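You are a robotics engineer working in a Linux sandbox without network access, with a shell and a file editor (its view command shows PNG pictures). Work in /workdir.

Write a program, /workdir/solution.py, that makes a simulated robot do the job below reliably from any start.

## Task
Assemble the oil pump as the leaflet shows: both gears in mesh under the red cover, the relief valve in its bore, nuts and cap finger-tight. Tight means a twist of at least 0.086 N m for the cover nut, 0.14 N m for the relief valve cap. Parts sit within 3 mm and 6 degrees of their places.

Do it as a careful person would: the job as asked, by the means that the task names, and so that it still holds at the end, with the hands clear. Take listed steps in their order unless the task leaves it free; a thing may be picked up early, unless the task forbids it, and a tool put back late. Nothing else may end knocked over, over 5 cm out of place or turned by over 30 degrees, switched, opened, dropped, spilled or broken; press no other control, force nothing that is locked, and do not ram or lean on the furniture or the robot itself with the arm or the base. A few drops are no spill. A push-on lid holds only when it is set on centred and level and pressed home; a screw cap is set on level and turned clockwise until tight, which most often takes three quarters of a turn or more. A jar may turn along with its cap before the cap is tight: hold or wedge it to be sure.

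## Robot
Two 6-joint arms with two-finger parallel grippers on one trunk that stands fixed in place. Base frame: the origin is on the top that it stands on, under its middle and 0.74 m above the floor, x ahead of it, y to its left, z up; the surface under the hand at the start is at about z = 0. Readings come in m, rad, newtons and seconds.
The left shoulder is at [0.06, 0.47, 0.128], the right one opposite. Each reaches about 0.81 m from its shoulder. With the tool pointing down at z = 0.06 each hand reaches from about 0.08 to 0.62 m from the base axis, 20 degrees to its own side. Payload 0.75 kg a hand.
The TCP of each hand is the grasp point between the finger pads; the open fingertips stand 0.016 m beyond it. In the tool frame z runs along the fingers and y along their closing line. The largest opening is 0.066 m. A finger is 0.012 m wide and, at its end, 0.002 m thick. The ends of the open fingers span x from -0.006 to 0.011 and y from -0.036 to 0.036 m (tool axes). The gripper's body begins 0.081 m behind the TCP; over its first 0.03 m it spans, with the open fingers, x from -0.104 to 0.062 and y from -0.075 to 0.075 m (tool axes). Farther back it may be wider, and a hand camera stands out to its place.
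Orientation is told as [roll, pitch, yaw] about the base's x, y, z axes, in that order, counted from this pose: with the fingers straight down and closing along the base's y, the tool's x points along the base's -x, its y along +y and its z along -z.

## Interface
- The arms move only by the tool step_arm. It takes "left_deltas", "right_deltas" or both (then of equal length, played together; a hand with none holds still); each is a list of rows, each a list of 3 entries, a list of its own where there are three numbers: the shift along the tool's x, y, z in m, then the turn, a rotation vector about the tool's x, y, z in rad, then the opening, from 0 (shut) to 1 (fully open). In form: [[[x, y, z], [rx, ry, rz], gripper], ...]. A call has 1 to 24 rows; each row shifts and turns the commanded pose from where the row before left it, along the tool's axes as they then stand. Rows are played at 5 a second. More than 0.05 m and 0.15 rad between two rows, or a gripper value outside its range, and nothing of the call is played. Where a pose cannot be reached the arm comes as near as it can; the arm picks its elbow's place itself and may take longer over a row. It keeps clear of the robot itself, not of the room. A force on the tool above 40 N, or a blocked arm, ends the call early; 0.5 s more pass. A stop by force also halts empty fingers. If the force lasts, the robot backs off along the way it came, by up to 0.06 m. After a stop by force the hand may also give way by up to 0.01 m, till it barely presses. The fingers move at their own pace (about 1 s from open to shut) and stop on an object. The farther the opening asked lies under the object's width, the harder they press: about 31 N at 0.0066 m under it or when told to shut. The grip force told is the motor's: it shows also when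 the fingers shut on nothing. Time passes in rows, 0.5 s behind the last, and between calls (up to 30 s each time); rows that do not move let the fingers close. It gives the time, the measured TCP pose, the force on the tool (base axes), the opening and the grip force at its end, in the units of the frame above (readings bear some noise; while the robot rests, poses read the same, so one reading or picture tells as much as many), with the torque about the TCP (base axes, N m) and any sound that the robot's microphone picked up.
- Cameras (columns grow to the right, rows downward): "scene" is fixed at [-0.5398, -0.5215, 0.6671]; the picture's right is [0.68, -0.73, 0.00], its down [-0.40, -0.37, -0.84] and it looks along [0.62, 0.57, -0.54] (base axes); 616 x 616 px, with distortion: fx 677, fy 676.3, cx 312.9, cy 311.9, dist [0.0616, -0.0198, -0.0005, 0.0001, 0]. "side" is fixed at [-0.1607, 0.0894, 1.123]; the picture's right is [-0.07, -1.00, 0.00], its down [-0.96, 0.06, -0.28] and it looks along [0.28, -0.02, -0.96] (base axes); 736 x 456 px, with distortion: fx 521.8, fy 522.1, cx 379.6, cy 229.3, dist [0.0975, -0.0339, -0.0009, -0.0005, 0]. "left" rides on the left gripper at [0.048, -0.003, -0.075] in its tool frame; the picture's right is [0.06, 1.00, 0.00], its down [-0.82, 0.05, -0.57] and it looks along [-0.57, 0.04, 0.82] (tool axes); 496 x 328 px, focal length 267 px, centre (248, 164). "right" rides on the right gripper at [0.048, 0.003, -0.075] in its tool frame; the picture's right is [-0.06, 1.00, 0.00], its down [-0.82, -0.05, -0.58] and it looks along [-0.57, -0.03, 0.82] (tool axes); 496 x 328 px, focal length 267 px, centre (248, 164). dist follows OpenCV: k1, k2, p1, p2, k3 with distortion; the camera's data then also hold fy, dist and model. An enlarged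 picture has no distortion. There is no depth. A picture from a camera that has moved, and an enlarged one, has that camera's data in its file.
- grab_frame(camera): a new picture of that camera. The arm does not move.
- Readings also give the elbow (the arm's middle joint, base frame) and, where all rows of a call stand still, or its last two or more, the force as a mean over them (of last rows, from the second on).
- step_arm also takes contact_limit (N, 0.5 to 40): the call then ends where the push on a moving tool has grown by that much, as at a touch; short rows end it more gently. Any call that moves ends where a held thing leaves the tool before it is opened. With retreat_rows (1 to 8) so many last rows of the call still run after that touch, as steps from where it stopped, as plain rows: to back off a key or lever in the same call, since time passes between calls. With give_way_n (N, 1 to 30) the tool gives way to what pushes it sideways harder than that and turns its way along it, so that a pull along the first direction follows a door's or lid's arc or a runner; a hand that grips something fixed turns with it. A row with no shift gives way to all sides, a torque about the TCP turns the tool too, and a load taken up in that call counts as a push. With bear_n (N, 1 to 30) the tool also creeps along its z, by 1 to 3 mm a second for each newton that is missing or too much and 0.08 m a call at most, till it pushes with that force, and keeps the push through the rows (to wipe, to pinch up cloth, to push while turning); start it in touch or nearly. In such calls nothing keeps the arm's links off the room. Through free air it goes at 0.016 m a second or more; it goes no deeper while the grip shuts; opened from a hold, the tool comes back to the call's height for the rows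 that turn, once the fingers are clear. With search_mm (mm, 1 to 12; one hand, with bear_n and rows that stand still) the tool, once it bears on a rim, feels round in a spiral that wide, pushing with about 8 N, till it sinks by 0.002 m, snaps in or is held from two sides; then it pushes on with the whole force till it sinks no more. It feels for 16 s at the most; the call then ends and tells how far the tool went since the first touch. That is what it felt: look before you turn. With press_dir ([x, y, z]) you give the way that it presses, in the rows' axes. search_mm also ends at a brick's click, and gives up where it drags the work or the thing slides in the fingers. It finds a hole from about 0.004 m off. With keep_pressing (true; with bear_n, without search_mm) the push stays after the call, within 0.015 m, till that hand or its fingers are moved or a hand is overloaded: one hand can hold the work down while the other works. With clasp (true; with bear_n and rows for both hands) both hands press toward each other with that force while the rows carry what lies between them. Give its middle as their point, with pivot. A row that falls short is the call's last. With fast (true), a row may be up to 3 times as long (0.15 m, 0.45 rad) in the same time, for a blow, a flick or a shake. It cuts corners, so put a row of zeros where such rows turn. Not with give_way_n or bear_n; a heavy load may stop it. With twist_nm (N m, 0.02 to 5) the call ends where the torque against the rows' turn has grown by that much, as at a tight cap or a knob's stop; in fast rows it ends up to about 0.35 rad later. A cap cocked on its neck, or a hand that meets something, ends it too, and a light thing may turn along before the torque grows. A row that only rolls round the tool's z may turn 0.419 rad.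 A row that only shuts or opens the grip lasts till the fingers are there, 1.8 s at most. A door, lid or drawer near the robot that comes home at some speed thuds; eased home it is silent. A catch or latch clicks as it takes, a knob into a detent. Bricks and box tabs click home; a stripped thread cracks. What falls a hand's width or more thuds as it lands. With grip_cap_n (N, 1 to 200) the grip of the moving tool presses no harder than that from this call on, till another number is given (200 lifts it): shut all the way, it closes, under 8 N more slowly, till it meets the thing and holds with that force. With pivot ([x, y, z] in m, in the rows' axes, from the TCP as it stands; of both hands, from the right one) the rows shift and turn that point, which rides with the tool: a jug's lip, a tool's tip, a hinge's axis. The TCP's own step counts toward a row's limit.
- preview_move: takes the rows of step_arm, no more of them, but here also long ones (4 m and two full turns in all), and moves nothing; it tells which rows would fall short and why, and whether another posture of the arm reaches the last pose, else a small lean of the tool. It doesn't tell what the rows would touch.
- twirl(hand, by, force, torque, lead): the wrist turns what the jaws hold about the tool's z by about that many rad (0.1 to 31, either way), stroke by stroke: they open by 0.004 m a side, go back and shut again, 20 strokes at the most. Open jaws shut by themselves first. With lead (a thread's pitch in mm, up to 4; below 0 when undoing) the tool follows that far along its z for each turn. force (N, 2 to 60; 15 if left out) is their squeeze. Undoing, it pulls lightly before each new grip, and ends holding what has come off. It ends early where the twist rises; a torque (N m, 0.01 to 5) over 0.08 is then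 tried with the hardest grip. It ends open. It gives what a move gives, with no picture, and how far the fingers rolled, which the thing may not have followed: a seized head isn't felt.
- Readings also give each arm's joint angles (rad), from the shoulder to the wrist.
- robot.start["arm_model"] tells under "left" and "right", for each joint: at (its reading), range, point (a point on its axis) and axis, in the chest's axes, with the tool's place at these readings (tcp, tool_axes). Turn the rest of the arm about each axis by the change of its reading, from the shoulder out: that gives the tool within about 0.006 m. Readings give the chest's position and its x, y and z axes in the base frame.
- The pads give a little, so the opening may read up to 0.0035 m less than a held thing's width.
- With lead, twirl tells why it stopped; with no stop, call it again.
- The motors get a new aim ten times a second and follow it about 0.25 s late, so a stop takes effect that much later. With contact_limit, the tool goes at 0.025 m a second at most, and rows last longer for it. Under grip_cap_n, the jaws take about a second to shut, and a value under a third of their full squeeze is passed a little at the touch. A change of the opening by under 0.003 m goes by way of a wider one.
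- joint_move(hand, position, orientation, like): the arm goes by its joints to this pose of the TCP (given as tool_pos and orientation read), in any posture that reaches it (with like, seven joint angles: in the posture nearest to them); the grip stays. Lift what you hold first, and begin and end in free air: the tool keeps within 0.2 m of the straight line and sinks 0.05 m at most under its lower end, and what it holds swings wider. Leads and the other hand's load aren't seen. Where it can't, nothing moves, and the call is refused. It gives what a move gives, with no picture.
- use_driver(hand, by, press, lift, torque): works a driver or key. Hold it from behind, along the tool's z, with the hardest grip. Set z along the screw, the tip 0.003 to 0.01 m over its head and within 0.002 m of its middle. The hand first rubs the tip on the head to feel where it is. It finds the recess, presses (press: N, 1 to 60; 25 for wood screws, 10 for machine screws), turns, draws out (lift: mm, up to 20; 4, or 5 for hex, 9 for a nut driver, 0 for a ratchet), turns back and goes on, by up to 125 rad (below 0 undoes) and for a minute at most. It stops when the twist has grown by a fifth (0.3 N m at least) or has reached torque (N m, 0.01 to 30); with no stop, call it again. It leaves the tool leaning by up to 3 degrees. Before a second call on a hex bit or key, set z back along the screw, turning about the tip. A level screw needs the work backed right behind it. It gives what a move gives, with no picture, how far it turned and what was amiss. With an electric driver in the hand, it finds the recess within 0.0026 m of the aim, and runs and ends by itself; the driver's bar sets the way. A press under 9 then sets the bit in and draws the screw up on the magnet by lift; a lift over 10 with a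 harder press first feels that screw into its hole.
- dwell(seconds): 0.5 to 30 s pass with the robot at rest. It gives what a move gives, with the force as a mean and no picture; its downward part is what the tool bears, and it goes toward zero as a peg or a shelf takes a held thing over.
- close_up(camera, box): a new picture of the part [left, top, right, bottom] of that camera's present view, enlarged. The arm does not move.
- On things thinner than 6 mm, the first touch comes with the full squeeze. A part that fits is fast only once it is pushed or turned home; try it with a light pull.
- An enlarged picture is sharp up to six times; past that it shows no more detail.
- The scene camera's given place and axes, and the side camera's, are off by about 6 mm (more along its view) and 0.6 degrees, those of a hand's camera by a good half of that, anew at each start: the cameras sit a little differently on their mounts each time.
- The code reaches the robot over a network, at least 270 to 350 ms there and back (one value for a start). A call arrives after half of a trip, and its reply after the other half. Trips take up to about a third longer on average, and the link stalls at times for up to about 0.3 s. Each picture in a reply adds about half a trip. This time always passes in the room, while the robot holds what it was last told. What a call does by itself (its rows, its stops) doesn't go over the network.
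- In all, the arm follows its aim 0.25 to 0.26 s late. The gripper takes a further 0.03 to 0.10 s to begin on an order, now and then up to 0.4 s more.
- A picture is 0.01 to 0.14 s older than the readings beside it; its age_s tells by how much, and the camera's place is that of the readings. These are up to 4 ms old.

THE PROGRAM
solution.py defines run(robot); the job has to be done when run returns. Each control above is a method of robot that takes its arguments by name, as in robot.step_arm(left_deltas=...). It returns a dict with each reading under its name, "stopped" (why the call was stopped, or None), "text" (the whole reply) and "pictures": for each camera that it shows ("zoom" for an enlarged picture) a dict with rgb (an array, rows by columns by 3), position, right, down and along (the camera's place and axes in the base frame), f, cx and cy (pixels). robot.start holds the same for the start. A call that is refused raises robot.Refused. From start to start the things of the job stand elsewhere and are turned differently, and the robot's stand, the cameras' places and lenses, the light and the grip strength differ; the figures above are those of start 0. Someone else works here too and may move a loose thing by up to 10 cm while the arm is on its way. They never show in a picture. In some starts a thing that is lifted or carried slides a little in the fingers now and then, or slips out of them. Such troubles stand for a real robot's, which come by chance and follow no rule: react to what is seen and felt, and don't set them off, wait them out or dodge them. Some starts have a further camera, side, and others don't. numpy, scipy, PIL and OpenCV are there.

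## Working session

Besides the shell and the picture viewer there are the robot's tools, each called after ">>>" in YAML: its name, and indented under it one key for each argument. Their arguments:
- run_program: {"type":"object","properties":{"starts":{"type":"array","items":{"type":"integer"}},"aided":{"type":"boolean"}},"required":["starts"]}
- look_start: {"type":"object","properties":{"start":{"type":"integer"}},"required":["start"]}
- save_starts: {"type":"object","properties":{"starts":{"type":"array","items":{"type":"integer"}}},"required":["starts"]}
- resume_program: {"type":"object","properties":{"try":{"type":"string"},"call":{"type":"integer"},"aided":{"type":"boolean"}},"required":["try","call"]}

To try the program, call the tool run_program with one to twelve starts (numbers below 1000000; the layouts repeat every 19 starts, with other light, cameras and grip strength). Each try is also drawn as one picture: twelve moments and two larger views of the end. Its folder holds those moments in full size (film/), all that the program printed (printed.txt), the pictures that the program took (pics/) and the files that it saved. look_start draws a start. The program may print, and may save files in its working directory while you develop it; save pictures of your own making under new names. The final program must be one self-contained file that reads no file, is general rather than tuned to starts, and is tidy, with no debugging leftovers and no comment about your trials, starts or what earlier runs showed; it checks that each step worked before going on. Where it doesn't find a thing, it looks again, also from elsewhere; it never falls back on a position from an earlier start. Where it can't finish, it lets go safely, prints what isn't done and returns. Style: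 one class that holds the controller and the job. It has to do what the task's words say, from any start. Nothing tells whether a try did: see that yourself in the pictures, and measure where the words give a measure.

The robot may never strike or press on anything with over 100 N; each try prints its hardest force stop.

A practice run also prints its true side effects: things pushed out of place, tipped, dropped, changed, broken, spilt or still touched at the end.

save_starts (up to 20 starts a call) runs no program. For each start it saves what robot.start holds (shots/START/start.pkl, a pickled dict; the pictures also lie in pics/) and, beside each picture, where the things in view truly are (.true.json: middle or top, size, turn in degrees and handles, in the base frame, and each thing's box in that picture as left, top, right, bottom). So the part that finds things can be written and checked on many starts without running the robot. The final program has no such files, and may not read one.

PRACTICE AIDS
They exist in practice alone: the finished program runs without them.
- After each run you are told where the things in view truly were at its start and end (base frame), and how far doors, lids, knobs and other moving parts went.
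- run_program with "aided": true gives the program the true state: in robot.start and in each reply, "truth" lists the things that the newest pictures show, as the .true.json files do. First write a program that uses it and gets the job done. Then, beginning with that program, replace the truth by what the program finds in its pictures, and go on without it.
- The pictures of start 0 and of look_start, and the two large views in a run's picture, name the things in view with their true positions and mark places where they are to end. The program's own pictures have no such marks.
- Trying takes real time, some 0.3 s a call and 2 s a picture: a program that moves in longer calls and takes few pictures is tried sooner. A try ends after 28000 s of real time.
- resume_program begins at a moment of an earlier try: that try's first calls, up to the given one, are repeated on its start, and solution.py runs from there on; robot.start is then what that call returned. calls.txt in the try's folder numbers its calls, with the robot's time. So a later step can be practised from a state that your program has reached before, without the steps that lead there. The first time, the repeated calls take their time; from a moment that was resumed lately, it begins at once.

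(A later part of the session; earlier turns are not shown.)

```bash
cd /workdir; cp -r src tmp/src_bak5; cat ed.py fin.sh mk.sh; cat src/a_geom.py src/b_shapes.py
```

```text
def sub(path,*pairs):
    path='/workdir/src/'+path if '/' not in path else path
    s=open(path).read()
    for a,b in zip(pairs[::2],pairs[1::2]):
        if a not in s: print('MISSING in',path,':',a[:70]); continue
        s=s.replace(a,b)
    open(path,'w').write(s)
cat src/[a-y]_*.py | grep -v '#DBG$' > solution.py; python3 -m py_compile solution.py
cat src/[a-y]_*.py dbg.py $1 > solution.py; python3 -m py_compile solution.py
"""Assemble the oil pump: gears, cover, nuts, relief plunger, spring and cap.

Lengths are in millimetres and angles in radians; a pose is a 4x4 matrix. The
readings of the arms are too coarse for these fits, so every grasp and every
insertion is steered by matching edge models of the parts to camera pictures.
"""
import contextlib
import copy
import functools
import itertools

import cv2
import numpy as np
from scipy.spatial import ConvexHull, cKDTree
from scipy.spatial.transform import Rotation

DEG = np.pi / 180
EX, EY, EZ = np.eye(3)


# ------------------------------------------------------------------ geometry

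def rot(vector):
    """Rotation matrix of a rotation vector."""
    return cv2.Rodrigues(np.asarray(vector, float))[0]


def rotvec(matrix):
    return Rotation.from_matrix(matrix[:3, :3]).as_rotvec()


def pose(position=(0, 0, 0), rotation=None):
    T = np.eye(4)
    T[:3, 3] = position
    if rotation is not None:
        T[:3, :3] = rotation
    return T


def upright(x, y, z=0.0, yaw=0.0):
    return pose((x, y, z), rot(EZ * yaw))


def inv(T):
    return pose(-T[:3, :3].T @ T[:3, 3], T[:3, :3].T)


def apply(T, points):
    return np.asarray(points, float) @ T[:3, :3].T + T[:3, 3]


def unit(v):
    return v / np.maximum(np.linalg.norm(v, axis=-1, keepdims=True), 1e-9)


def nudged(T, step):
    """T shifted by step[:3] and turned about its own origin by step[3:]."""
    return pose(T[:3, 3] + step[:3], rot(step[3:]) @ T[:3, :3])


def between(A, B):
    """The step that nudges pose A into pose B."""
    return np.r_[B[:3, 3] - A[:3, 3], rotvec(B[:3, :3] @ A[:3, :3].T)]


def raised(T, height):
    return pose(EZ * height) @ T


def backed(T, distance):
    """A tool pose drawn back along the fingers."""
    return T @ pose(-EZ * distance)


def yaw_of(T):
    return np.arctan2(T[1, 0], T[0, 0])


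def tilt_of(T):
    return np.arccos(np.clip(T[2, 2], -1, 1))


def wrap(angle, period=2 * np.pi):
    return (angle + period / 2) % period - period / 2


def apart(A, B):
    """Horizontal distance between the origins of two poses."""
    return np.linalg.norm(A[:2, 3] - B[:2, 3])


class Solid:
    """A convex body, given by its corners."""

    def __init__(self, corners):
        self.planes = np.unique(ConvexHull(corners).equations.round(5), axis=0)

    def outside(self, points):
        """How far points lie outside each of its faces."""
        return points @ self.planes[:, :3].T + self.planes[:, 3]

    def hides(self, points, eye):
        start, end = self.outside(points), self.outside(eye)
        cut = start / (start - end + 1e-9)
        enter = np.where(start > end, cut, 0).max(1, initial=0)
        return enter < np.where(start < end, cut, 1).min(1, initial=1)


def corners_of(*boxes):
    return np.array([corner for box in boxes for corner in itertools.product(*box)], float)


# -------------------------------------------------------------------- shapes

def ring(radius, x=0.0, y=0.0, corners=48):
    a = np.arange(corners) * 2 * np.pi / corners
    return np.c_[x + radius * np.cos(a), y + radius * np.sin(a)]


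def hexagon(across_flats):
    return ring(across_flats / np.sqrt(3), corners=6)


def hull(*outlines):
    points = np.vstack(outlines)
    return points[ConvexHull(points).vertices]


class Shape:
    """A part as its edges, for matching, and as a height map, for what it hides.

    An edge sample is a point, a tangent and a radius. With a radius it stands for
    the outline of a round rod about that point, which depends on the viewpoint.
    """
    CELL = 0.25

    def __init__(self, colour, reach, period, spacing):
        self.colour = colour
        self.reach = reach        # radius of a cylinder about z that holds the part
        self.period = period      # turn about z after which it looks the same; 0 if round
        self.spacing = spacing
        self.edges = np.zeros((0, 7))
        cells = int(2 * (reach + 1) / self.CELL)
        self.low = np.full((cells, cells), np.inf, np.float32)
        self.high = np.full((cells, cells), -np.inf, np.float32)
        self.height = 0.0
        self.riders = ()          # the shapes fitted to it, with their poses

    def line(self, start, end, radius=0.0):
        self.path(np.array([start, end], float), radius)

    def path(self, corners, radius=0.0, keep=None):
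        steps = np.diff(corners, axis=0)
        run = np.r_[0, np.cumsum(np.linalg.norm(steps, axis=1))]
        count = max(2, round(run[-1] / self.spacing))
        at = (np.arange(count) + 0.5) * run[-1] / count
        leg = np.searchsorted(run, at) - 1
        tangents = unit(steps[leg])
        points = corners[leg] + tangents * (at - run[leg])[:, None]
        rows = np.c_[points, tangents, np.full(count, radius)]
        self.edges = np.vstack([self.edges, rows if keep is None else rows[keep(points)]])

    def loop(self, outline, z, radius=0.0, keep=None):
        closed = np.vstack([outline, outline[:1]])
        self.path(np.c_[closed, np.full(len(closed), z)], radius, keep)

    def uprights(self, corners, z0, z1):
        for x, y in corners:
            self.line((x, y, z0), (x, y, z1))

    def rod(self, radius, z0, z1, x=0.0, y=0.0):
        for side in (radius, -radius):
            self.line((x, y, z0), (x, y, z1), side)

    def cells(self, outline):
        mask = np.zeros(self.low.shape, np.uint8)
        corners = (outline[:, ::-1] + self.reach + 1) / self.CELL - 0.5
        return cv2.fillPoly(mask, [np.round(corners * 16).astype(np.int32)], 1, shift=4)

    def fill(self, outline, z0, z1):
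        """Add material, a little undersize so that it does not hide its own edges."""
        mask = cv2.erode(self.cells(outline), np.ones((3, 3), np.uint8)) > 0
        self.low[mask] = np.minimum(self.low[mask], z0 + 0.2)
        self.high[mask] = np.maximum(self.high[mask], z1 - 0.2)
        self.height = max(self.height, z1)

    def bore(self, outline, floor):
        mask = cv2.dilate(self.cells(outline), np.ones((3, 3), np.uint8)) > 0
        self.high[mask] = np.minimum(self.high[mask], floor - 0.2)

    def contains(self, points):
        index = ((points[..., :2] + self.reach + 1) / self.CELL).astype(np.int32)
        np.clip(index, 0, len(self.low) - 1, out=index)
        cell = index[..., 0] * len(self.low) + index[..., 1]
        return (points[..., 2] > self.low.take(cell)) & (points[..., 2] < self.high.take(cell))

    def hides(self, points, eye):
        """Which points, given in the part's frame, it hides from the eye."""
        ray = unit(eye - points) + 1e-9
        box = np.array([[-self.reach, -self.reach, 0], [self.reach, self.reach, self.height]])
        cuts = (box[:, None] - points) / ray
        near = np.maximum(cuts.min(0).max(1), 0.5)
        far = np.minimum(cuts.max(0).min(1), np.linalg.norm(eye - points, axis=1))
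        hidden = far > near
        share = np.linspace(0, 1, 56) ** 1.6
        along = near[hidden, None] + (far - near)[hidden, None] * share
        probes = points[hidden, None] + ray[hidden, None] * along[..., None]
        hidden[hidden] = self.contains(probes).any(1)
        for rider, T in self.riders:
            hidden |= rider.hides(apply(inv(T), points), apply(inv(T), eye))
        return hidden


POCKET_X, STUD_X, TOWER_Y = 17.5, 49.0, 50.0
DECK_Z, POCKET_Z, STUD_Z, SHOULDER_Z, TOWER_Z = 48.0, 26.0, 77.0, 47.3, 58.0
TEETH_Z0, TEETH_Z1, COVER_Z = 14.1, 35.6, 14.0
HOUSING = hull(*[ring(r, s * x) for r, x in ((28.25, POCKET_X), (9, STUD_X)) for s in (1, -1)])


def body_shape():
    s = Shape('grey', 70, 2 * np.pi, 1.6)
    feet = [(x, y) for x in (54.2, -54.2) for y in (22.2, -22.2)]
    flange = [hull(ring(17 - less, 0, TOWER_Y), *[ring(10 - less, *f) for f in feet])
              for less in (1, 2.5)]
    s.fill(flange[0], 0, 7)
    s.loop(flange[1], 4.5, 2.7)
    s.fill(HOUSING, 0, DECK_Z)
    s.loop(HOUSING, DECK_Z)
    s.fill(np.array([[-13, -40], [13, -40], [11, TOWER_Y], [-11, TOWER_Y]]), 0, 36)
    for foot in feet:
        s.bore(ring(4.2, *foot), 0)
        s.loop(ring(4.4, *foot), 7.4)
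    for side in (1, -1):
        def own_half(points):
            return points[:, 0] * side > 0
        x = side * POCKET_X
        for radius, z, floor in ((22.3, DECK_Z, DECK_Z - 1.5), (21.5, DECK_Z - 1.5, POCKET_Z),
                                 (7.9, POCKET_Z, POCKET_Z - 2), (7.0, POCKET_Z - 2.3, 8)):
            s.bore(ring(radius, x), floor)
            s.loop(ring(radius, x), z, keep=own_half)
        s.rod(9.8, 12, DECK_Z - 3, side * STUD_X)
    s.rod(15.1, 12, SHOULDER_Z - 3, 0, TOWER_Y)
    s.spacing = 0.7
    for x in (STUD_X, -STUD_X):
        s.fill(ring(3.9, x), 0, STUD_Z - 1)
        s.fill(ring(3.2, x), 0, STUD_Z)
        s.rod(3.9, DECK_Z, STUD_Z - 2, x)
        s.loop(ring(3.9, x), DECK_Z)
        s.loop(ring(3.2, x), STUD_Z)
    s.rod(11, SHOULDER_Z + 1, TOWER_Z - 2, 0, TOWER_Y)
    for radius, z in ((14.6, SHOULDER_Z), (11, TOWER_Z - 2), (9.8, TOWER_Z)):
        s.fill(ring(radius, 0, TOWER_Y), 0, z)
        s.loop(ring(radius, 0, TOWER_Y), z)
    s.bore(ring(7.3, 0, TOWER_Y), 30)
    s.loop(ring(7.3, 0, TOWER_Y), TOWER_Z)
    return s


def gear_shape(drive):
    s = Shape('grey', 21, np.pi if drive else np.pi / 5, 1.0)
    tooth = np.array([[13.1, -1.8], [16.5, -2.3], [18.5, -1.8], [20.6, -0.6]])
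    tooth = np.vstack([tooth, tooth[::-1] * (1, -1)])
    teeth = np.stack([tooth @ rot(EZ * k * np.pi / 5)[:2, :2].T for k in range(10)])
    s.fill(teeth.reshape(-1, 2), TEETH_Z0, TEETH_Z1)
    for z in (TEETH_Z0, TEETH_Z1):
        s.loop(teeth.reshape(-1, 2), z)
    for x, y in ring(20, corners=10):
        s.rod(0.5, TEETH_Z0, TEETH_Z1, x, y)
    s.spacing = 0.5
    s.fill(ring(6.5), 1, 49)
    s.rod(6.5, 1, TEETH_Z0)
    s.rod(6.5, TEETH_Z1, 49)
    for z in (1, TEETH_Z1, 49):
        s.loop(ring(6.5), z)
    if drive:
        s.fill(hexagon(11), 0, 70)
        s.loop(hexagon(10.9), 69.5)
        s.uprights(hexagon(11), 51, 69)
    else:
        s.fill(ring(5.5), 0, 50)
        s.loop(ring(5.5), 50)
    return s


def cover_shape():
    s = Shape('red', 59, 2 * np.pi, 1.4)
    s.fill(HOUSING, 0, COVER_Z)
    s.loop(HOUSING, 0)
    s.loop(HOUSING, COVER_Z)
    s.spacing = 0.8
    for radius, x in ((4.7, STUD_X), (4.7, -STUD_X), (7, -POCKET_X)):
        s.bore(ring(radius, x), 0)
        s.loop(ring(radius, x), COVER_Z)
    for x in (STUD_X, -STUD_X):
        s.rod(9, 0, COVER_Z, x)
    s.rod(11, COVER_Z, 24, POCKET_X)
    for radius, z in ((11, COVER_Z), (11, 24), (9, 26)):
        s.fill(ring(radius, POCKET_X), 0, z)
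        s.loop(ring(radius, POCKET_X), z)
    return s


def nut_shape():
    s = Shape('brass', 10, np.pi / 3, 0.5)
    s.fill(ring(9.5), 0, 2)
    s.fill(hexagon(14), 0, 11)
    s.bore(ring(4.5), 0)
    s.loop(ring(9.4), 0.4)
    s.loop(ring(9.5), 1.7)
    s.loop(hexagon(13.9), 2.1)
    s.loop(hexagon(13.9), 10.85)
    s.loop(ring(4.5), 11)
    s.uprights(hexagon(14), 2, 11)
    return s


def plunger_shape():
    s = Shape('grey', 7.5, 0, 0.5)
    for radius, z in ((6.95, 1.3), (6.95, 13.3), (3.38, 14), (3.38, 34.7), (2.33, 36)):
        s.fill(ring(radius), 1, z)
        s.loop(ring(radius), z)
    s.rod(6.95, 1, 13.3)
    s.rod(3.38, 14, 35)
    return s


def spring_shape():
    s = Shape('blue', 6.5, 0, 0.4)
    s.fill(ring(5.6), 0.8, 27.2)
    s.bore(ring(4.8), 0)
    s.height = 28
    for side in (0.8, -0.8):
        s.loop(ring(5.2), 27.2, side)
    s.loop(ring(5.2), 0.8, 0.8)
    s.rod(5.9, 1, 27)
    return s


def cap_shape():
    s = Shape('grey', 16, np.pi / 3, 0.7)
    s.fill(hexagon(27), 0, 22)
    s.loop(hexagon(27), 0)
    s.loop(ring(11.3), 0)
    s.loop(hexagon(27), 22)
    s.uprights(hexagon(27), 0, 22)
    s.rod(11.7, 22, 31)
    for radius, z in ((11.7, 31), (8.5, 34)):
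        s.fill(ring(radius), 0, z)
        s.loop(ring(radius), z)
    return s


def rack_shape(length, width, height, hole_x):
    s = Shape('brass', length / 2 + 3, np.pi, 1.5)
    outline = ring(1, corners=8)[1::2] * (length, width) / np.sqrt(2)
    s.fill(outline, 0, height)
    s.uprights(outline, 0, height)
    s.loop(outline, 0)
    for loop in (outline, ring(7.3, hole_x), ring(7.3, -hole_x)):
        s.loop(loop, height)
    return s


SHAPES = {'body': body_shape(), 'drive': gear_shape(True), 'idler': gear_shape(False),
          'cover': cover_shape(), 'nut': nut_shape(), 'plunger': plunger_shape(),
          'spring': spring_shape(), 'cap': cap_shape(),
          'gear rack': rack_shape(125, 46, 26, 34.5), 'valve rack': rack_shape(85, 29, 15, 25)}
# The tilts, in degrees, at which each kind can rest on the bench.
RESTS = {'drive': (0, 44, 90, 112), 'idler': (0, 44, 90), 'plunger': (0, 90), 'spring': (0, 90),
         'nut': (0, 105, 180), 'cap': (0, 90, 180)}


class Part:
    """A thing on the bench and what is known of it."""

    def __init__(self, kind):
        self.kind, self.shape = kind, copy.copy(SHAPES[kind])
        points = self.shape.edges[:, :3]
        if 'rack' in kind:
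            points = np.vstack([points * (1, share, 1) for share in (1, 0.6, 0.2)])
        self.cloud = points[np.unique((points / 3).round(), axis=0, return_index=True)[1]]
        self.box = np.c_[points.min(0), points.max(0)]
        self.solid = Solid(corners_of(self.box))
        self.T = None         # its pose, while that is known
        self.landmark = None  # its index in the calibration, while it stands on the bench
        self.source = None    # the pose from which it was last picked up
        self.seat = None      # its pose in the body's frame, once it is in

    def middle(self, T):
        return apply(T, self.box.mean(1))

    def resting(self, tilt, yaw):
        """Its pose at rest on the bench, with its middle over the origin."""
        T = upright(0, 0, 0, yaw) @ pose(rotation=rot(EX * tilt * DEG))
        return pose(-np.r_[self.middle(T)[:2], apply(T, self.cloud)[:, 2].min() * bool(tilt)]) @ T
```

```bash
cd /workdir; cat src/c_view.py src/d_arm.py
```

```text
# -------------------------------------------------------------------- vision

def camera_pose(picture):
    axes = np.c_[picture['right'], picture['down'], picture['along']]
    return pose(np.array(picture['position']) * 1000, rot(rotvec(axes)))


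class View:
    """An undistorted picture, its camera's pose T, and what may hide things in it."""
    BINS = 12

    def __init__(self, picture, T, blockers=()):
        self.rgb = np.ascontiguousarray(picture['rgb'])
        self.f = picture['f']
        self.centre = np.array([picture['cx'], picture['cy']]) - 0.5
        self.size = np.array(self.rgb.shape[1::-1])
        self.T = T
        self.blockers = list(blockers)
        self.cache = {}

    def moved(self, T):
        """The same view, told in another frame."""
        other = copy.copy(self)
        other.T, other.blockers = T @ self.T, [(blocker, T @ at) for blocker, at in self.blockers]
        return other

    def project(self, points):
        local = apply(inv(self.T), points)
        return local[..., :2] / np.maximum(local[..., 2:], 1) * self.f + self.centre

    def rays(self, pixels):
        flat = (np.asarray(pixels, float) - self.centre) / self.f
        return unit(np.concatenate([flat, np.ones_like(flat[..., :1])], -1)) @ self.T[:3, :3].T

    def on_plane(self, pixels, z):
        rays = self.rays(pixels)
        return self.T[:3, 3] + rays * (z - self.T[2, 3]) / np.minimum(rays[..., 2:], -1e-3)

    def scale(self, point):
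        """Pixels per millimetre at a point."""
        return self.f / max((point - self.T[:3, 3]) @ self.T[:3, 2], 1)

    def gradients(self, shrink=1.0):
        """Colour gradients along the columns and the rows, relative to the brightness nearby."""
        if shrink not in self.cache:
            image = self.rgb.astype(np.float32)
            if shrink > 1:
                image = cv2.resize(image, None, fx=1 / shrink, fy=1 / shrink,
                                   interpolation=cv2.INTER_AREA)
            image = cv2.GaussianBlur(image, (0, 0), 0.9 if shrink == 1 else 0.7)
            grey = image.mean(2)
            gain = 12.5 / (cv2.GaussianBlur(grey, (0, 0), 8)[..., None] + 30)
            image += image - grey[..., None]
            self.cache[shrink] = [cv2.Sobel(image, -1, *d) * gain for d in ((1, 0), (0, 1))]
        return self.cache[shrink]

    def edge_maps(self, shrink):
        """For each direction of an edge's normal, how well such an edge fits near each pixel."""
        if ('maps', shrink) not in self.cache:
            gx, gy = self.gradients(shrink)
            xx, yy, xy = (gx * gx).mean(2), (gy * gy).mean(2), (gx * gy).mean(2)
            power, twice = np.hypot(xx - yy, 2 * xy), np.arctan2(2 * xy, xx - yy)
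            maps = []
            for k in range(self.BINS):
                fit = power / (power + 3) * np.maximum(np.cos(twice - 2 * np.pi * k / self.BINS), 0) ** 3
                fit = cv2.GaussianBlur(fit.astype(np.float32), (0, 0), 0.8)
                maps.append(fit - 0.5 * cv2.blur(fit, (13, 13)))
            self.cache['maps', shrink] = maps
        return self.cache['maps', shrink]

    def open_to(self, points):
        """Which points lie in the picture and behind none of the blockers."""
        pixels = self.project(points)
        seen = ((pixels > 2) & (pixels < self.size - 3)).all(1)
        for blocker, T in self.blockers:
            back = inv(T)
            seen[seen] = ~blocker.hides(apply(back, points[seen]), apply(back, self.T[:3, 3]))
        return seen

    def outline(self, shape, T):
        """The visible edge samples of a shape at T: indices, points, pixels, normals."""
        eye = apply(inv(T), self.T[:3, 3])
        points, tangents, radii = shape.edges[:, :3], shape.edges[:, 3:6], shape.edges[:, 6:]
        across = np.cross(tangents, unit(eye - points))
        points = points + radii * unit(across)
        seen = self.open_to(apply(T, points)) & (np.linalg.norm(across, axis=1) > 0.25)
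        seen[seen] = ~shape.hides(points[seen], eye)
        placed = apply(T, points[seen])
        pixels = self.project(placed)
        along = unit(self.project(apply(T, points[seen] + 0.05 * tangents[seen])) - pixels)
        return np.flatnonzero(seen), placed, pixels, along[:, ::-1] * (1, -1)

    def edges_near(self, pixels, normals, span, keep=4):
        """Offsets along the normals, and strengths, of the best edges within span pixels."""
        shrink = float(max(1, int(span / 12)))
        steps = np.arange(-np.ceil(span / shrink) - 1, np.ceil(span / shrink) + 2)
        grid = ((pixels[:, None] + 0.5) / shrink - 0.5 + normals[:, None] * steps[:, None])
        gx, gy = (cv2.remap(g, grid.astype(np.float32), None, cv2.INTER_LINEAR)
                  for g in self.gradients(shrink))
        nx, ny = normals[:, 0, None, None], normals[:, 1, None, None]
        level = np.sqrt(((gx * nx + gy * ny) ** 2).mean(2))
        skew = np.sqrt(((gx * ny - gy * nx) ** 2).mean(2))[:, 1:-1]
        before, here, after = level[:, :-2], level[:, 1:-1], level[:, 2:]
        strength = np.where((here > before) & (here >= after), np.maximum(here - 1.2 * skew - 0.3, 0), 0)
        offset = steps[1:-1] + 0.5 * (after - before) / np.maximum(2 * here - before - after, 1e-6)
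        best = np.argsort(-strength, axis=1)[:, :keep]
        strength = np.take_along_axis(strength, best, 1)
        offset = np.where(strength > 0, np.take_along_axis(offset, best, 1), 0)
        return offset * shrink, strength / (strength + 2)

    def slopes(self, points, normals, origin):
        """Pixels that edge samples move along their normals per step of their pose."""
        local = apply(inv(self.T), points)
        by_point = np.c_[normals, -(normals * local[:, :2]).sum(1) / local[:, 2]]
        by_point = (by_point * self.f / local[:, 2:]) @ self.T[:3, :3].T
        return np.c_[by_point, np.cross(points - origin, by_point)]

    def slide(self, shape, T, span, grain):
        """Slide the outline by up to span mm over the picture: best score and pixel shift."""
        scale = self.scale(apply(T, EZ * shape.height / 2))
        shrink = max(1.0, round(scale * grain * 2) / 2)
        _, _, pixels, normals = self.outline(shape, T)
        if len(pixels) < 20:
            return 0.0, np.zeros(2)
        some = slice(None, None, 1 + len(pixels) // 300)
        n = int(span * scale / shrink) + 1
        key = 'padded', shrink, n
        if key not in self.cache:
            self.cache[key] = [np.pad(m, n + 1) for m in self.edge_maps(shrink)]
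        bins = np.round(np.arctan2(normals[some, 1], normals[some, 0]) / np.pi * self.BINS).astype(int)
        total = np.zeros((2 * n + 1, 2 * n + 1), np.float32)
        for (u, v), k in zip(((pixels[some] + 0.5) / shrink).astype(int) + 1, bins):
            total += self.cache[key][k % self.BINS][v:v + 2 * n + 1, u:u + 2 * n + 1]
        _, best, _, at = cv2.minMaxLoc(total)
        return best / len(bins), (np.array(at) - n) * shrink


class Match:
    """A fitted pose, the share of its visible edges that were found, and their number."""

    def __init__(self, T, share=0.0, count=0, information=None):
        self.T, self.share, self.count, self.information = T, share, count, information


def refine(shape, T, views, slack, spans=(2.5, 1.2, 0.6, 0.4), anchor=None):
    """Draw a pose onto the pictures' edges; slack is its leeway about the anchor pose."""
    anchor = T if anchor is None else anchor
    stiffness = np.diag(1 / np.square(slack))
    for span in spans:
        found = []
        for view in views:
            _, points, pixels, normals = view.outline(shape, T)
            if len(points) >= 10:
                reach = max(span * view.scale(points.mean(0)), 2.5)
                offsets, strengths = view.edges_near(pixels, normals, reach)
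                found.append((view.slopes(points, normals, T[:3, 3]) / reach, offsets / reach, strengths))
        if not found:
            return Match(T)
        slopes, offsets, strengths = (np.vstack(column) for column in zip(*found))
        pull, step = between(T, anchor), np.zeros(6)
        for width in (0.7, 0.5, 0.4, 0.3, 0.25, 0.25, 0.25):
            misfit = offsets - (slopes @ step)[:, None]
            weights = strengths * np.exp(-0.5 * (misfit / width) ** 2)
            weights /= (weights.sum(1, keepdims=True) + 0.15) * 8 * width ** 2
            information = slopes.T @ (slopes * weights.sum(1, keepdims=True))
            step = np.linalg.solve(information + stiffness,
                                   slopes.T @ (weights * offsets).sum(1) + stiffness @ pull)
        T = nudged(T, step)
    hits = ((np.abs(misfit) < 0.5) & (strengths > 0.15)).any(1)
    return Match(T, hits.mean(), len(hits), information)


def locate(view, shape, T, span, turn, depth=0.0):
    """Find a shape within span mm, turn rad about its own z and depth mm in height of T."""
    turn, step = min(turn, shape.period / 2), min(2.4 / shape.reach, 0.17)
    middle, eye = apply(T, EZ * shape.height / 2), view.T[:3, 3]
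    tries = []
    for k in range(-round(turn / step), round(turn / step) + 1):
        for level in range(-round(depth / 8), round(depth / 8) + 1):
            guess = raised(T @ upright(0, 0, 0, k * step), 8 * level)
            tries.append((*view.slide(shape, guess, span, 0.9 if shape.reach > 30 else 0.5), guess))
    matches = []
    for _, shift, guess in sorted(tries, key=lambda t: -t[0])[:2]:
        swing = rot(np.cross(unit(middle - eye), view.rays(view.project(middle) + shift)))
        guess = pose(eye - swing @ eye, swing) @ guess
        spans = (3, 2, 1.2, 0.6, 0.4, 0.3)[shape.reach < 30:]
        matches.append(refine(shape, guess, [view], [10, 10, 10, 0.1, 0.1, 0.1], spans))
    return max(matches, key=lambda match: match.share)


def right_way_round(view, shape, match):
    """A match, or the one half a turn from it where that is clearly better."""
    if shape.period < 2 * np.pi:
        return match
    turned = locate(view, shape, match.T @ upright(0, 0, 0, np.pi), 2, 0)
    return turned if turned.share > match.share + 0.07 else match


# ------------------------------------------------------- models of the robot

FULL_GAP, TIP_Z = 66.0, 15.4
DOWN = np.diag([-1.0, 1.0, -1.0])
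FINGER = [Solid(corners_of(((-2.2, 9.2), (-0.2, 2.2), (16,)), ((-16.5, 18), (3, 17), (-24,)),
                           ((-35, 26), (7, 36), (-81,)))),
          Solid(corners_of(((0, 29.5), (7, 42), (-81, -51))))]
PALM = [Solid(corners_of(box)) for box in (
    ((-35, 38), (-75, 75), (-135, -81)), ((-104, -30), (-26, 26), (-150, -81)),
    ((35, 62), (-22, 22), (-115, -68)), ((-40, 40), (-40, 40), (-230, -135)))]

# The hand as balls (x, y, z, radius), as the robot sees it when it keeps clear of itself.
HAND_BALLS = np.array([(x, side * y, z, radius) for side in (1, -1) for x, y, z, radius in (
    (2, 33.5, 0, 8), (1, 40, -42, 21), (0, 48, -86, 26), (-93, 7, -123, 17), (60, 6, -100, 1))])


def finger_poses(gap):
    return [pose(EY * side * gap / 2, np.diag([1, side, 1])) for side in (1, -1)]


def fingers_shape(gap):
    """The edges of both fingers that the hand's camera sees, in the tool's frame."""
    s = Shape('grey', 1, 2 * np.pi, 0.6)
    for T in finger_poses(gap):
        for edge in (((8.6, 0, TIP_Z), (-1.44, 0, TIP_Z)), ((-1.44, 0, TIP_Z), (-15.3, 3.6, -24)),
                     ((8.6, 1.2, TIP_Z), (17.3, 16, -24)), ((1.7, 2.0, -1.6), (10.3, 5.8, -43.9))):
            s.line(*apply(T, edge))
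    return s


def turn_between(axis, a, b):
    """The angle about an axis that takes direction a nearest to direction b."""
    return np.arctan2(np.linalg.det([axis, a, b]), a @ b - (a @ axis) * (b @ axis))


class Camera:
    """A fixed camera; errors is the estimated step from its given pose to its true one."""

    def __init__(self, name, start):
        self.name = name
        self.picture = start['pictures'][name]
        self.mount = camera_pose(self.picture)
        self.doubt = np.array([7, 7, 7, 0.01, 0.01, 0.01])
        self.errors = np.zeros(6)
        self.q = None

    def eye(self, q):
        return nudged(self.mount, self.errors)

    def slopes(self, q, point):
        """The step of a pose seen at this point per unit of each error."""
        lever = np.cross(np.eye(3), point - self.eye(q)[:3, 3]).T
        return np.block([[np.eye(3), lever], [np.zeros((3, 3)), np.eye(3)]])


class Arm(Camera):
    """An arm with its camera: errors of the mount, of the joints' zeros, and their sag."""
    JOINTS = [0, 1, 3, 4, 5, 6]
    # A joint rests off its command by its droop and friction, which grow with its torque.
    DROOP = np.array([0, 3.6, 1.0, 0, 0, 0]) * 1e-3
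    FRICTION = np.array([2.4, 5.5, 0, 1.2, 4.0, 3]) * 1e-3
    LOAD_FRICTION = np.array([0, 1.8, 1.7, 0, 0, 0]) * 1e-3
    GIVE = np.array([0, 1, 1, 0, 0, 0]) / 80
    LEAST_STEP = np.array([0.35, 1.4, 0.5, 0.7, 0.7, 2.0]) * 1e-3

    def __init__(self, name, start):
        super().__init__(name, start)
        model, chest = start['arm_model'][name], np.array(start['chest position']) * 1000
        self.zero, self.limits, points, axes = (np.array(model[key], float)[self.JOINTS]
                                                for key in ('at', 'range', 'point', 'axis'))
        self.points, self.axes = points * 1000 + chest.round(), unit(axes)
        self.base = self.points[1] * (1, 1, 0)
        self.outward = EY * np.sign(self.base[1])
        self.home = pose(np.array(model['tcp']) * 1000 + chest.round(),
                         rot(rotvec(np.array(model['tool_axes']).T)))
        self.doubt = np.r_[[3] * 3, [0.007] * 3, 0.015, 0.02, 0.02, 0.05, 0.04, 0.04,
                           1e-6, 0.002, 0.003, 0.012, 0.008, 1e-6]
        self.errors = np.zeros(18)
        self.read(start)
        self.mount = inv(self.chain(self.q)[0]) @ self.mount
        self.command = self.q.copy()
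        self.opening = FULL_GAP
        self.way = np.ones(6)                  # the way that each joint last moved
        self.trim = {1: np.zeros(6), -1: np.zeros(6)}  # learnt part of the lead, for each way
        self.held = None
        self.hold = None                       # pose of the held part in the tool's frame
        self.width = 0.0                       # width of the held part between the pads
        self.hold_share = 1.0                  # how well that pose matched the last picture
        self.adrift = True                     # whether the command is not known exactly
        self.walled = True                     # whether a wall may stand right beside its foot
        self.parked = False

    def read(self, reply):
        """Take in a reply; its joint angles and tool pose together give finer angles."""
        q = np.array(reply[self.name + '_joint angles'])[self.JOINTS]
        turned = Rotation.from_euler('xyz', reply[self.name + '_orientation']).as_matrix()
        told = pose(np.array(reply[self.name + '_tool_pos']) * 1000, turned @ DOWN)
        T, points, axes = self.chain(q)
        weights = 1 / np.array([0.12] * 3 + [7e-4] * 3)
        slopes = np.c_[np.cross(axes, T[:3, 3] - points), axes] * weights
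        self.q = q + np.linalg.solve(slopes @ slopes.T + np.eye(6) / 6e-4 ** 2,
                                     slopes @ (between(T, told) * weights))
        self.gap = reply[self.name + '_finger_gap'] * 1000
        self.force = np.array(reply[self.name + '_ft_force'])
        self.torque = np.array(reply[self.name + '_torque'])

    def chain(self, q):
        """The tool's pose and the joints' points and axes for these angles."""
        R, shift = np.eye(3), np.zeros(3)
        points, axes = np.empty((2, 6, 3))
        for j, angle in enumerate(q - self.zero):
            points[j], axes[j] = R @ self.points[j] + shift, R @ self.axes[j]
            R = R @ rot(self.axes[j] * angle)
            shift = points[j] - R @ self.points[j]
        return pose(shift, R) @ self.home, points, axes

    def gravity(self, q):
        """The torque of the links' weight on each joint, in N m."""
        T, p, axes = self.chain(q)
        moments = np.array([0 * p[0], 0.2 * p[1] + 0.6 * p[2], 0.4 * p[3], 0.3 * p[4],
                            0.47 * p[5] + 0.23 * T[:3, 3], 0 * p[5]])
        carried = np.array([2.2, 2.2, 1.4, 1.0, 0.7, 0])
        levers = np.cumsum(moments[::-1], 0)[::-1] - carried[:, None] * p
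        return 9.81e-3 * (levers[:, 0] * axes[:, 1] - levers[:, 1] * axes[:, 0])

    def slant(self, q):
        """How far the true joint angles lie from the read ones."""
        return self.errors[6:12] + self.errors[12:] * self.gravity(q)

    def tool(self, q=None):
        q = self.q if q is None else q
        return self.chain(q + self.slant(q))[0]

    def lens(self):
        return nudged(self.mount, self.errors[:6])

    def eye(self, q):
        return self.tool(q) @ self.lens()

    def slopes(self, q, point):
        T, points, axes = self.chain(q + self.slant(q))
        R = T[:3, :3]
        lever = np.cross(R.T, point - apply(T, self.lens()[:3, 3])).T
        joints = np.c_[np.cross(axes, point - points), axes].T
        return np.c_[np.block([[R, lever], [0 * R, R]]), joints, joints * self.gravity(q)]

    def solve(self, T):
        """The joint readings at which the tool truly stands at T, or None."""
        p, a, turns = self.points, self.axes, np.zeros(6)
        wrist = apply(T @ inv(self.home), p[4]) - p[1]
        upper, fore = p[2] - p[1], p[4] - p[2]
        bend = (wrist @ wrist - upper @ upper - fore @ fore) / 2 / np.sqrt((upper @ upper) * (fore @ fore))
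        if abs(bend) > 0.96:
            return None
        turns[0] = turn_between(a[0], p[4] - p[1], wrist)
        turns[2] = np.arccos(bend) - turn_between(a[2], upper, fore)
        R = rot(a[0] * turns[0])
        turns[1] = turn_between(a[1], upper + rot(a[2] * turns[2]) @ fore, R.T @ wrist)
        R = R @ rot(a[1] * turns[1]) @ rot(a[2] * turns[2])
        rest = R.T @ T[:3, :3] @ self.home[:3, :3].T
        turns[3] = turn_between(a[3], a[5], rest @ a[5])
        rest = rot(-a[3] * turns[3]) @ rest
        turns[4] = turn_between(a[4], a[5], rest @ a[5])
        turns[5] = turn_between(a[5], a[4], rot(-a[4] * turns[4]) @ rest @ a[4])
        q = self.zero + turns
        reached, points, axes = self.chain(q)
        slopes = np.c_[np.cross(axes, reached[:3, 3] - points), axes].T
        q += np.linalg.lstsq(slopes, between(reached, T), rcond=None)[0]
        q = wrap(q - self.slant(q - self.errors[6:12]))
        inside = (q > self.limits[:, 0] + 0.04) & (q < self.limits[:, 1] - 0.04)
        return q if inside.all() and q[4] > 0.25 and abs(q[3]) < 1.7 else None

    def leeway(self, q):
        """How far the arm is from the wall, and from being stopped short of its foot or the trunk."""
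        T, points, axes = self.chain(q)
        balls = apply(T, HAND_BALLS[:, :3])
        rooms = [np.linalg.norm(np.cross(balls - (21, 0, 60), (-0.373, 0, 0.928)), axis=1) - 25]
        for middle, radius, top, rim in ((self.base, 95, 75, 24), (0 * EZ, 30, 42, 28)):
            beyond = np.c_[np.linalg.norm((balls - middle)[:, :2], axis=1) - radius, balls[:, 2] - top]
            rooms.append(np.linalg.norm(np.maximum(beyond, 0), axis=1) - rim)
        radii = HAND_BALLS[:, 3] + 14 * (1 - T[2, 2] ** 2)
        if not self.walled:
            return np.min(rooms - radii)
        rooms.append(95 - (balls - self.base) @ self.outward)
        elbow = points[2] + self.errors[6:8] @ np.cross(axes[:2], points[2] - points[:2])
        return min(np.min(rooms - radii), 50 - (elbow - self.base) @ self.outward)

    def lead(self, q):
        """How far the command has to lie beyond q for the joints to come to rest there."""
        torque = self.gravity(q)
        return (self.way * (self.FRICTION + self.LOAD_FRICTION * np.abs(torque)) - self.DROOP * torque
                + np.where(self.way > 0, self.trim[1], self.trim[-1]))

    def drift(self):
        """The part of the learnt lead that is the same both ways."""
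        return (self.trim[1] + self.trim[-1]) / 2

    def balance(self, q):
        """The command that urges no joint away from q."""
        return q - self.DROOP * self.gravity(q) + self.drift()

    def press(self, force):
        """The command that makes the tool bear down with this force, beyond the joints' friction."""
        T, points, axes = self.chain(self.q)
        urge = -force * np.cross(axes, T[:3, 3] - points)[:, 2] / 1000 * self.GIVE
        self.way = np.where(urge, np.sign(urge), self.way)
        return np.where(urge, self.q + self.lead(self.q) + urge, self.command)

    def solids(self, T, gap):
        """The gripper at tool pose T, as solids with their poses."""
        fingers = [(solid, T @ side) for solid in FINGER for side in finger_poses(gap)]
        return fingers + [(solid, T) for solid in PALM]


class Calibration:
    """Estimates the errors of all arms and cameras from what they have seen.

    A landmark is a part that stands upright on the table, at an unknown x, y and yaw.
    """

    def __init__(self, cameras):
        self.cameras = cameras
        self.landmarks = []
        self.sightings = []
        self.finger_sightings = []
        ends = np.cumsum([len(camera.errors) for camera in cameras])
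        self.columns = {c: np.arange(end - len(c.errors), end) for c, end in zip(cameras, ends)}
        self.doubt = np.concatenate([camera.doubt for camera in cameras])
        self.spread = np.diag(self.doubt ** 2)

    def add_landmark(self, T):
        self.landmarks.append(np.r_[T[:2, 3], yaw_of(T)])
        return len(self.landmarks) - 1

    def landmark(self, index):
        x, y, yaw = self.landmarks[index]
        return upright(x, y, 0, yaw)

    @staticmethod
    def weights(match, eye, size):
        """Whitening matrix for a match, allowing for flaws of the model and of the arm."""
        ray = np.r_[match.T[:3, 3] - eye[:3, 3], 0, 0, 0] * 0.12 / size
        spread = np.linalg.inv(match.information + np.diag([1e-4] * 3 + [0.1] * 3))
        spread = 2 * spread + np.outer(ray, ray) + np.diag([0.3 ** 2] * 3 + [(0.002 + 0.08 / size) ** 2] * 3)
        return np.linalg.inv(np.linalg.cholesky(spread))

    def add(self, camera, eye, match, size, index):
        """Take in a match; it opens a new landmark unless it agrees with that of this index."""
        weights = self.weights(match, eye, size)
        if index is not None:
            misfit = between(match.T, self.landmark(index))
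            spread = self.expected(camera, index) + np.linalg.inv(weights.T @ weights)
            if misfit @ np.linalg.solve(spread, misfit) > 40:
                index = None
        if index is None:
            index = self.add_landmark(match.T)
        self.sightings.append((camera, camera.q, inv(eye) @ match.T, weights, index))
        self.solve()
        return index

    def add_fingers(self, arm, match):
        self.finger_sightings.append((arm, inv(arm.lens()) @ match.T, self.weights(match, arm.lens(), 40)))
        self.solve()

    def slopes(self, camera, q, point, index):
        which = np.r_[self.columns[camera], len(self.doubt) + 3 * index + np.arange(3)]
        return which, np.c_[camera.slopes(q, point), -np.eye(6)[:, [0, 1, 5]]]

    def expected(self, camera, index):
        """The covariance of a landmark's pose as this camera would see it now."""
        which, slopes = self.slopes(camera, camera.q, self.landmark(index)[:3, 3], index)
        return slopes @ self.spread[np.ix_(which, which)] @ slopes.T

    def solve(self, rounds=2):
        loose = np.zeros(3 * len(self.landmarks))
        prior = np.r_[self.doubt ** -2, loose + 1e-4]
        for _ in range(rounds):
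            terms = []
            for arm, seen, weights in self.finger_sightings:
                slopes = np.eye(6)
                slopes[:3, 3:] = np.cross(np.eye(3), -arm.lens()[:3, 3]).T
                terms.append((self.columns[arm][:6], slopes, between(arm.lens() @ seen, np.eye(4)), weights))
            for camera, q, seen, weights, index in self.sightings:
                T = camera.eye(q) @ seen
                terms.append((*self.slopes(camera, q, T[:3, 3], index), between(T, self.landmark(index)), weights))
            normal = np.diag(prior)
            pull = -prior * np.concatenate([camera.errors for camera in self.cameras] + [loose])
            for which, slopes, misfit, weights in terms:
                slopes, misfit = weights @ slopes, weights @ misfit
                trust = 1 / np.sqrt(1 + misfit @ misfit / 12)
                normal[np.ix_(which, which)] += trust * slopes.T @ slopes
                pull[which] += trust * slopes.T @ misfit
            self.spread = np.linalg.inv(normal)
            step = self.spread @ pull
            for camera in self.cameras:
                camera.errors += step[self.columns[camera]]
            for landmark, change in zip(self.landmarks, step[len(self.doubt):].reshape(-1, 3)):
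                landmark += change
```

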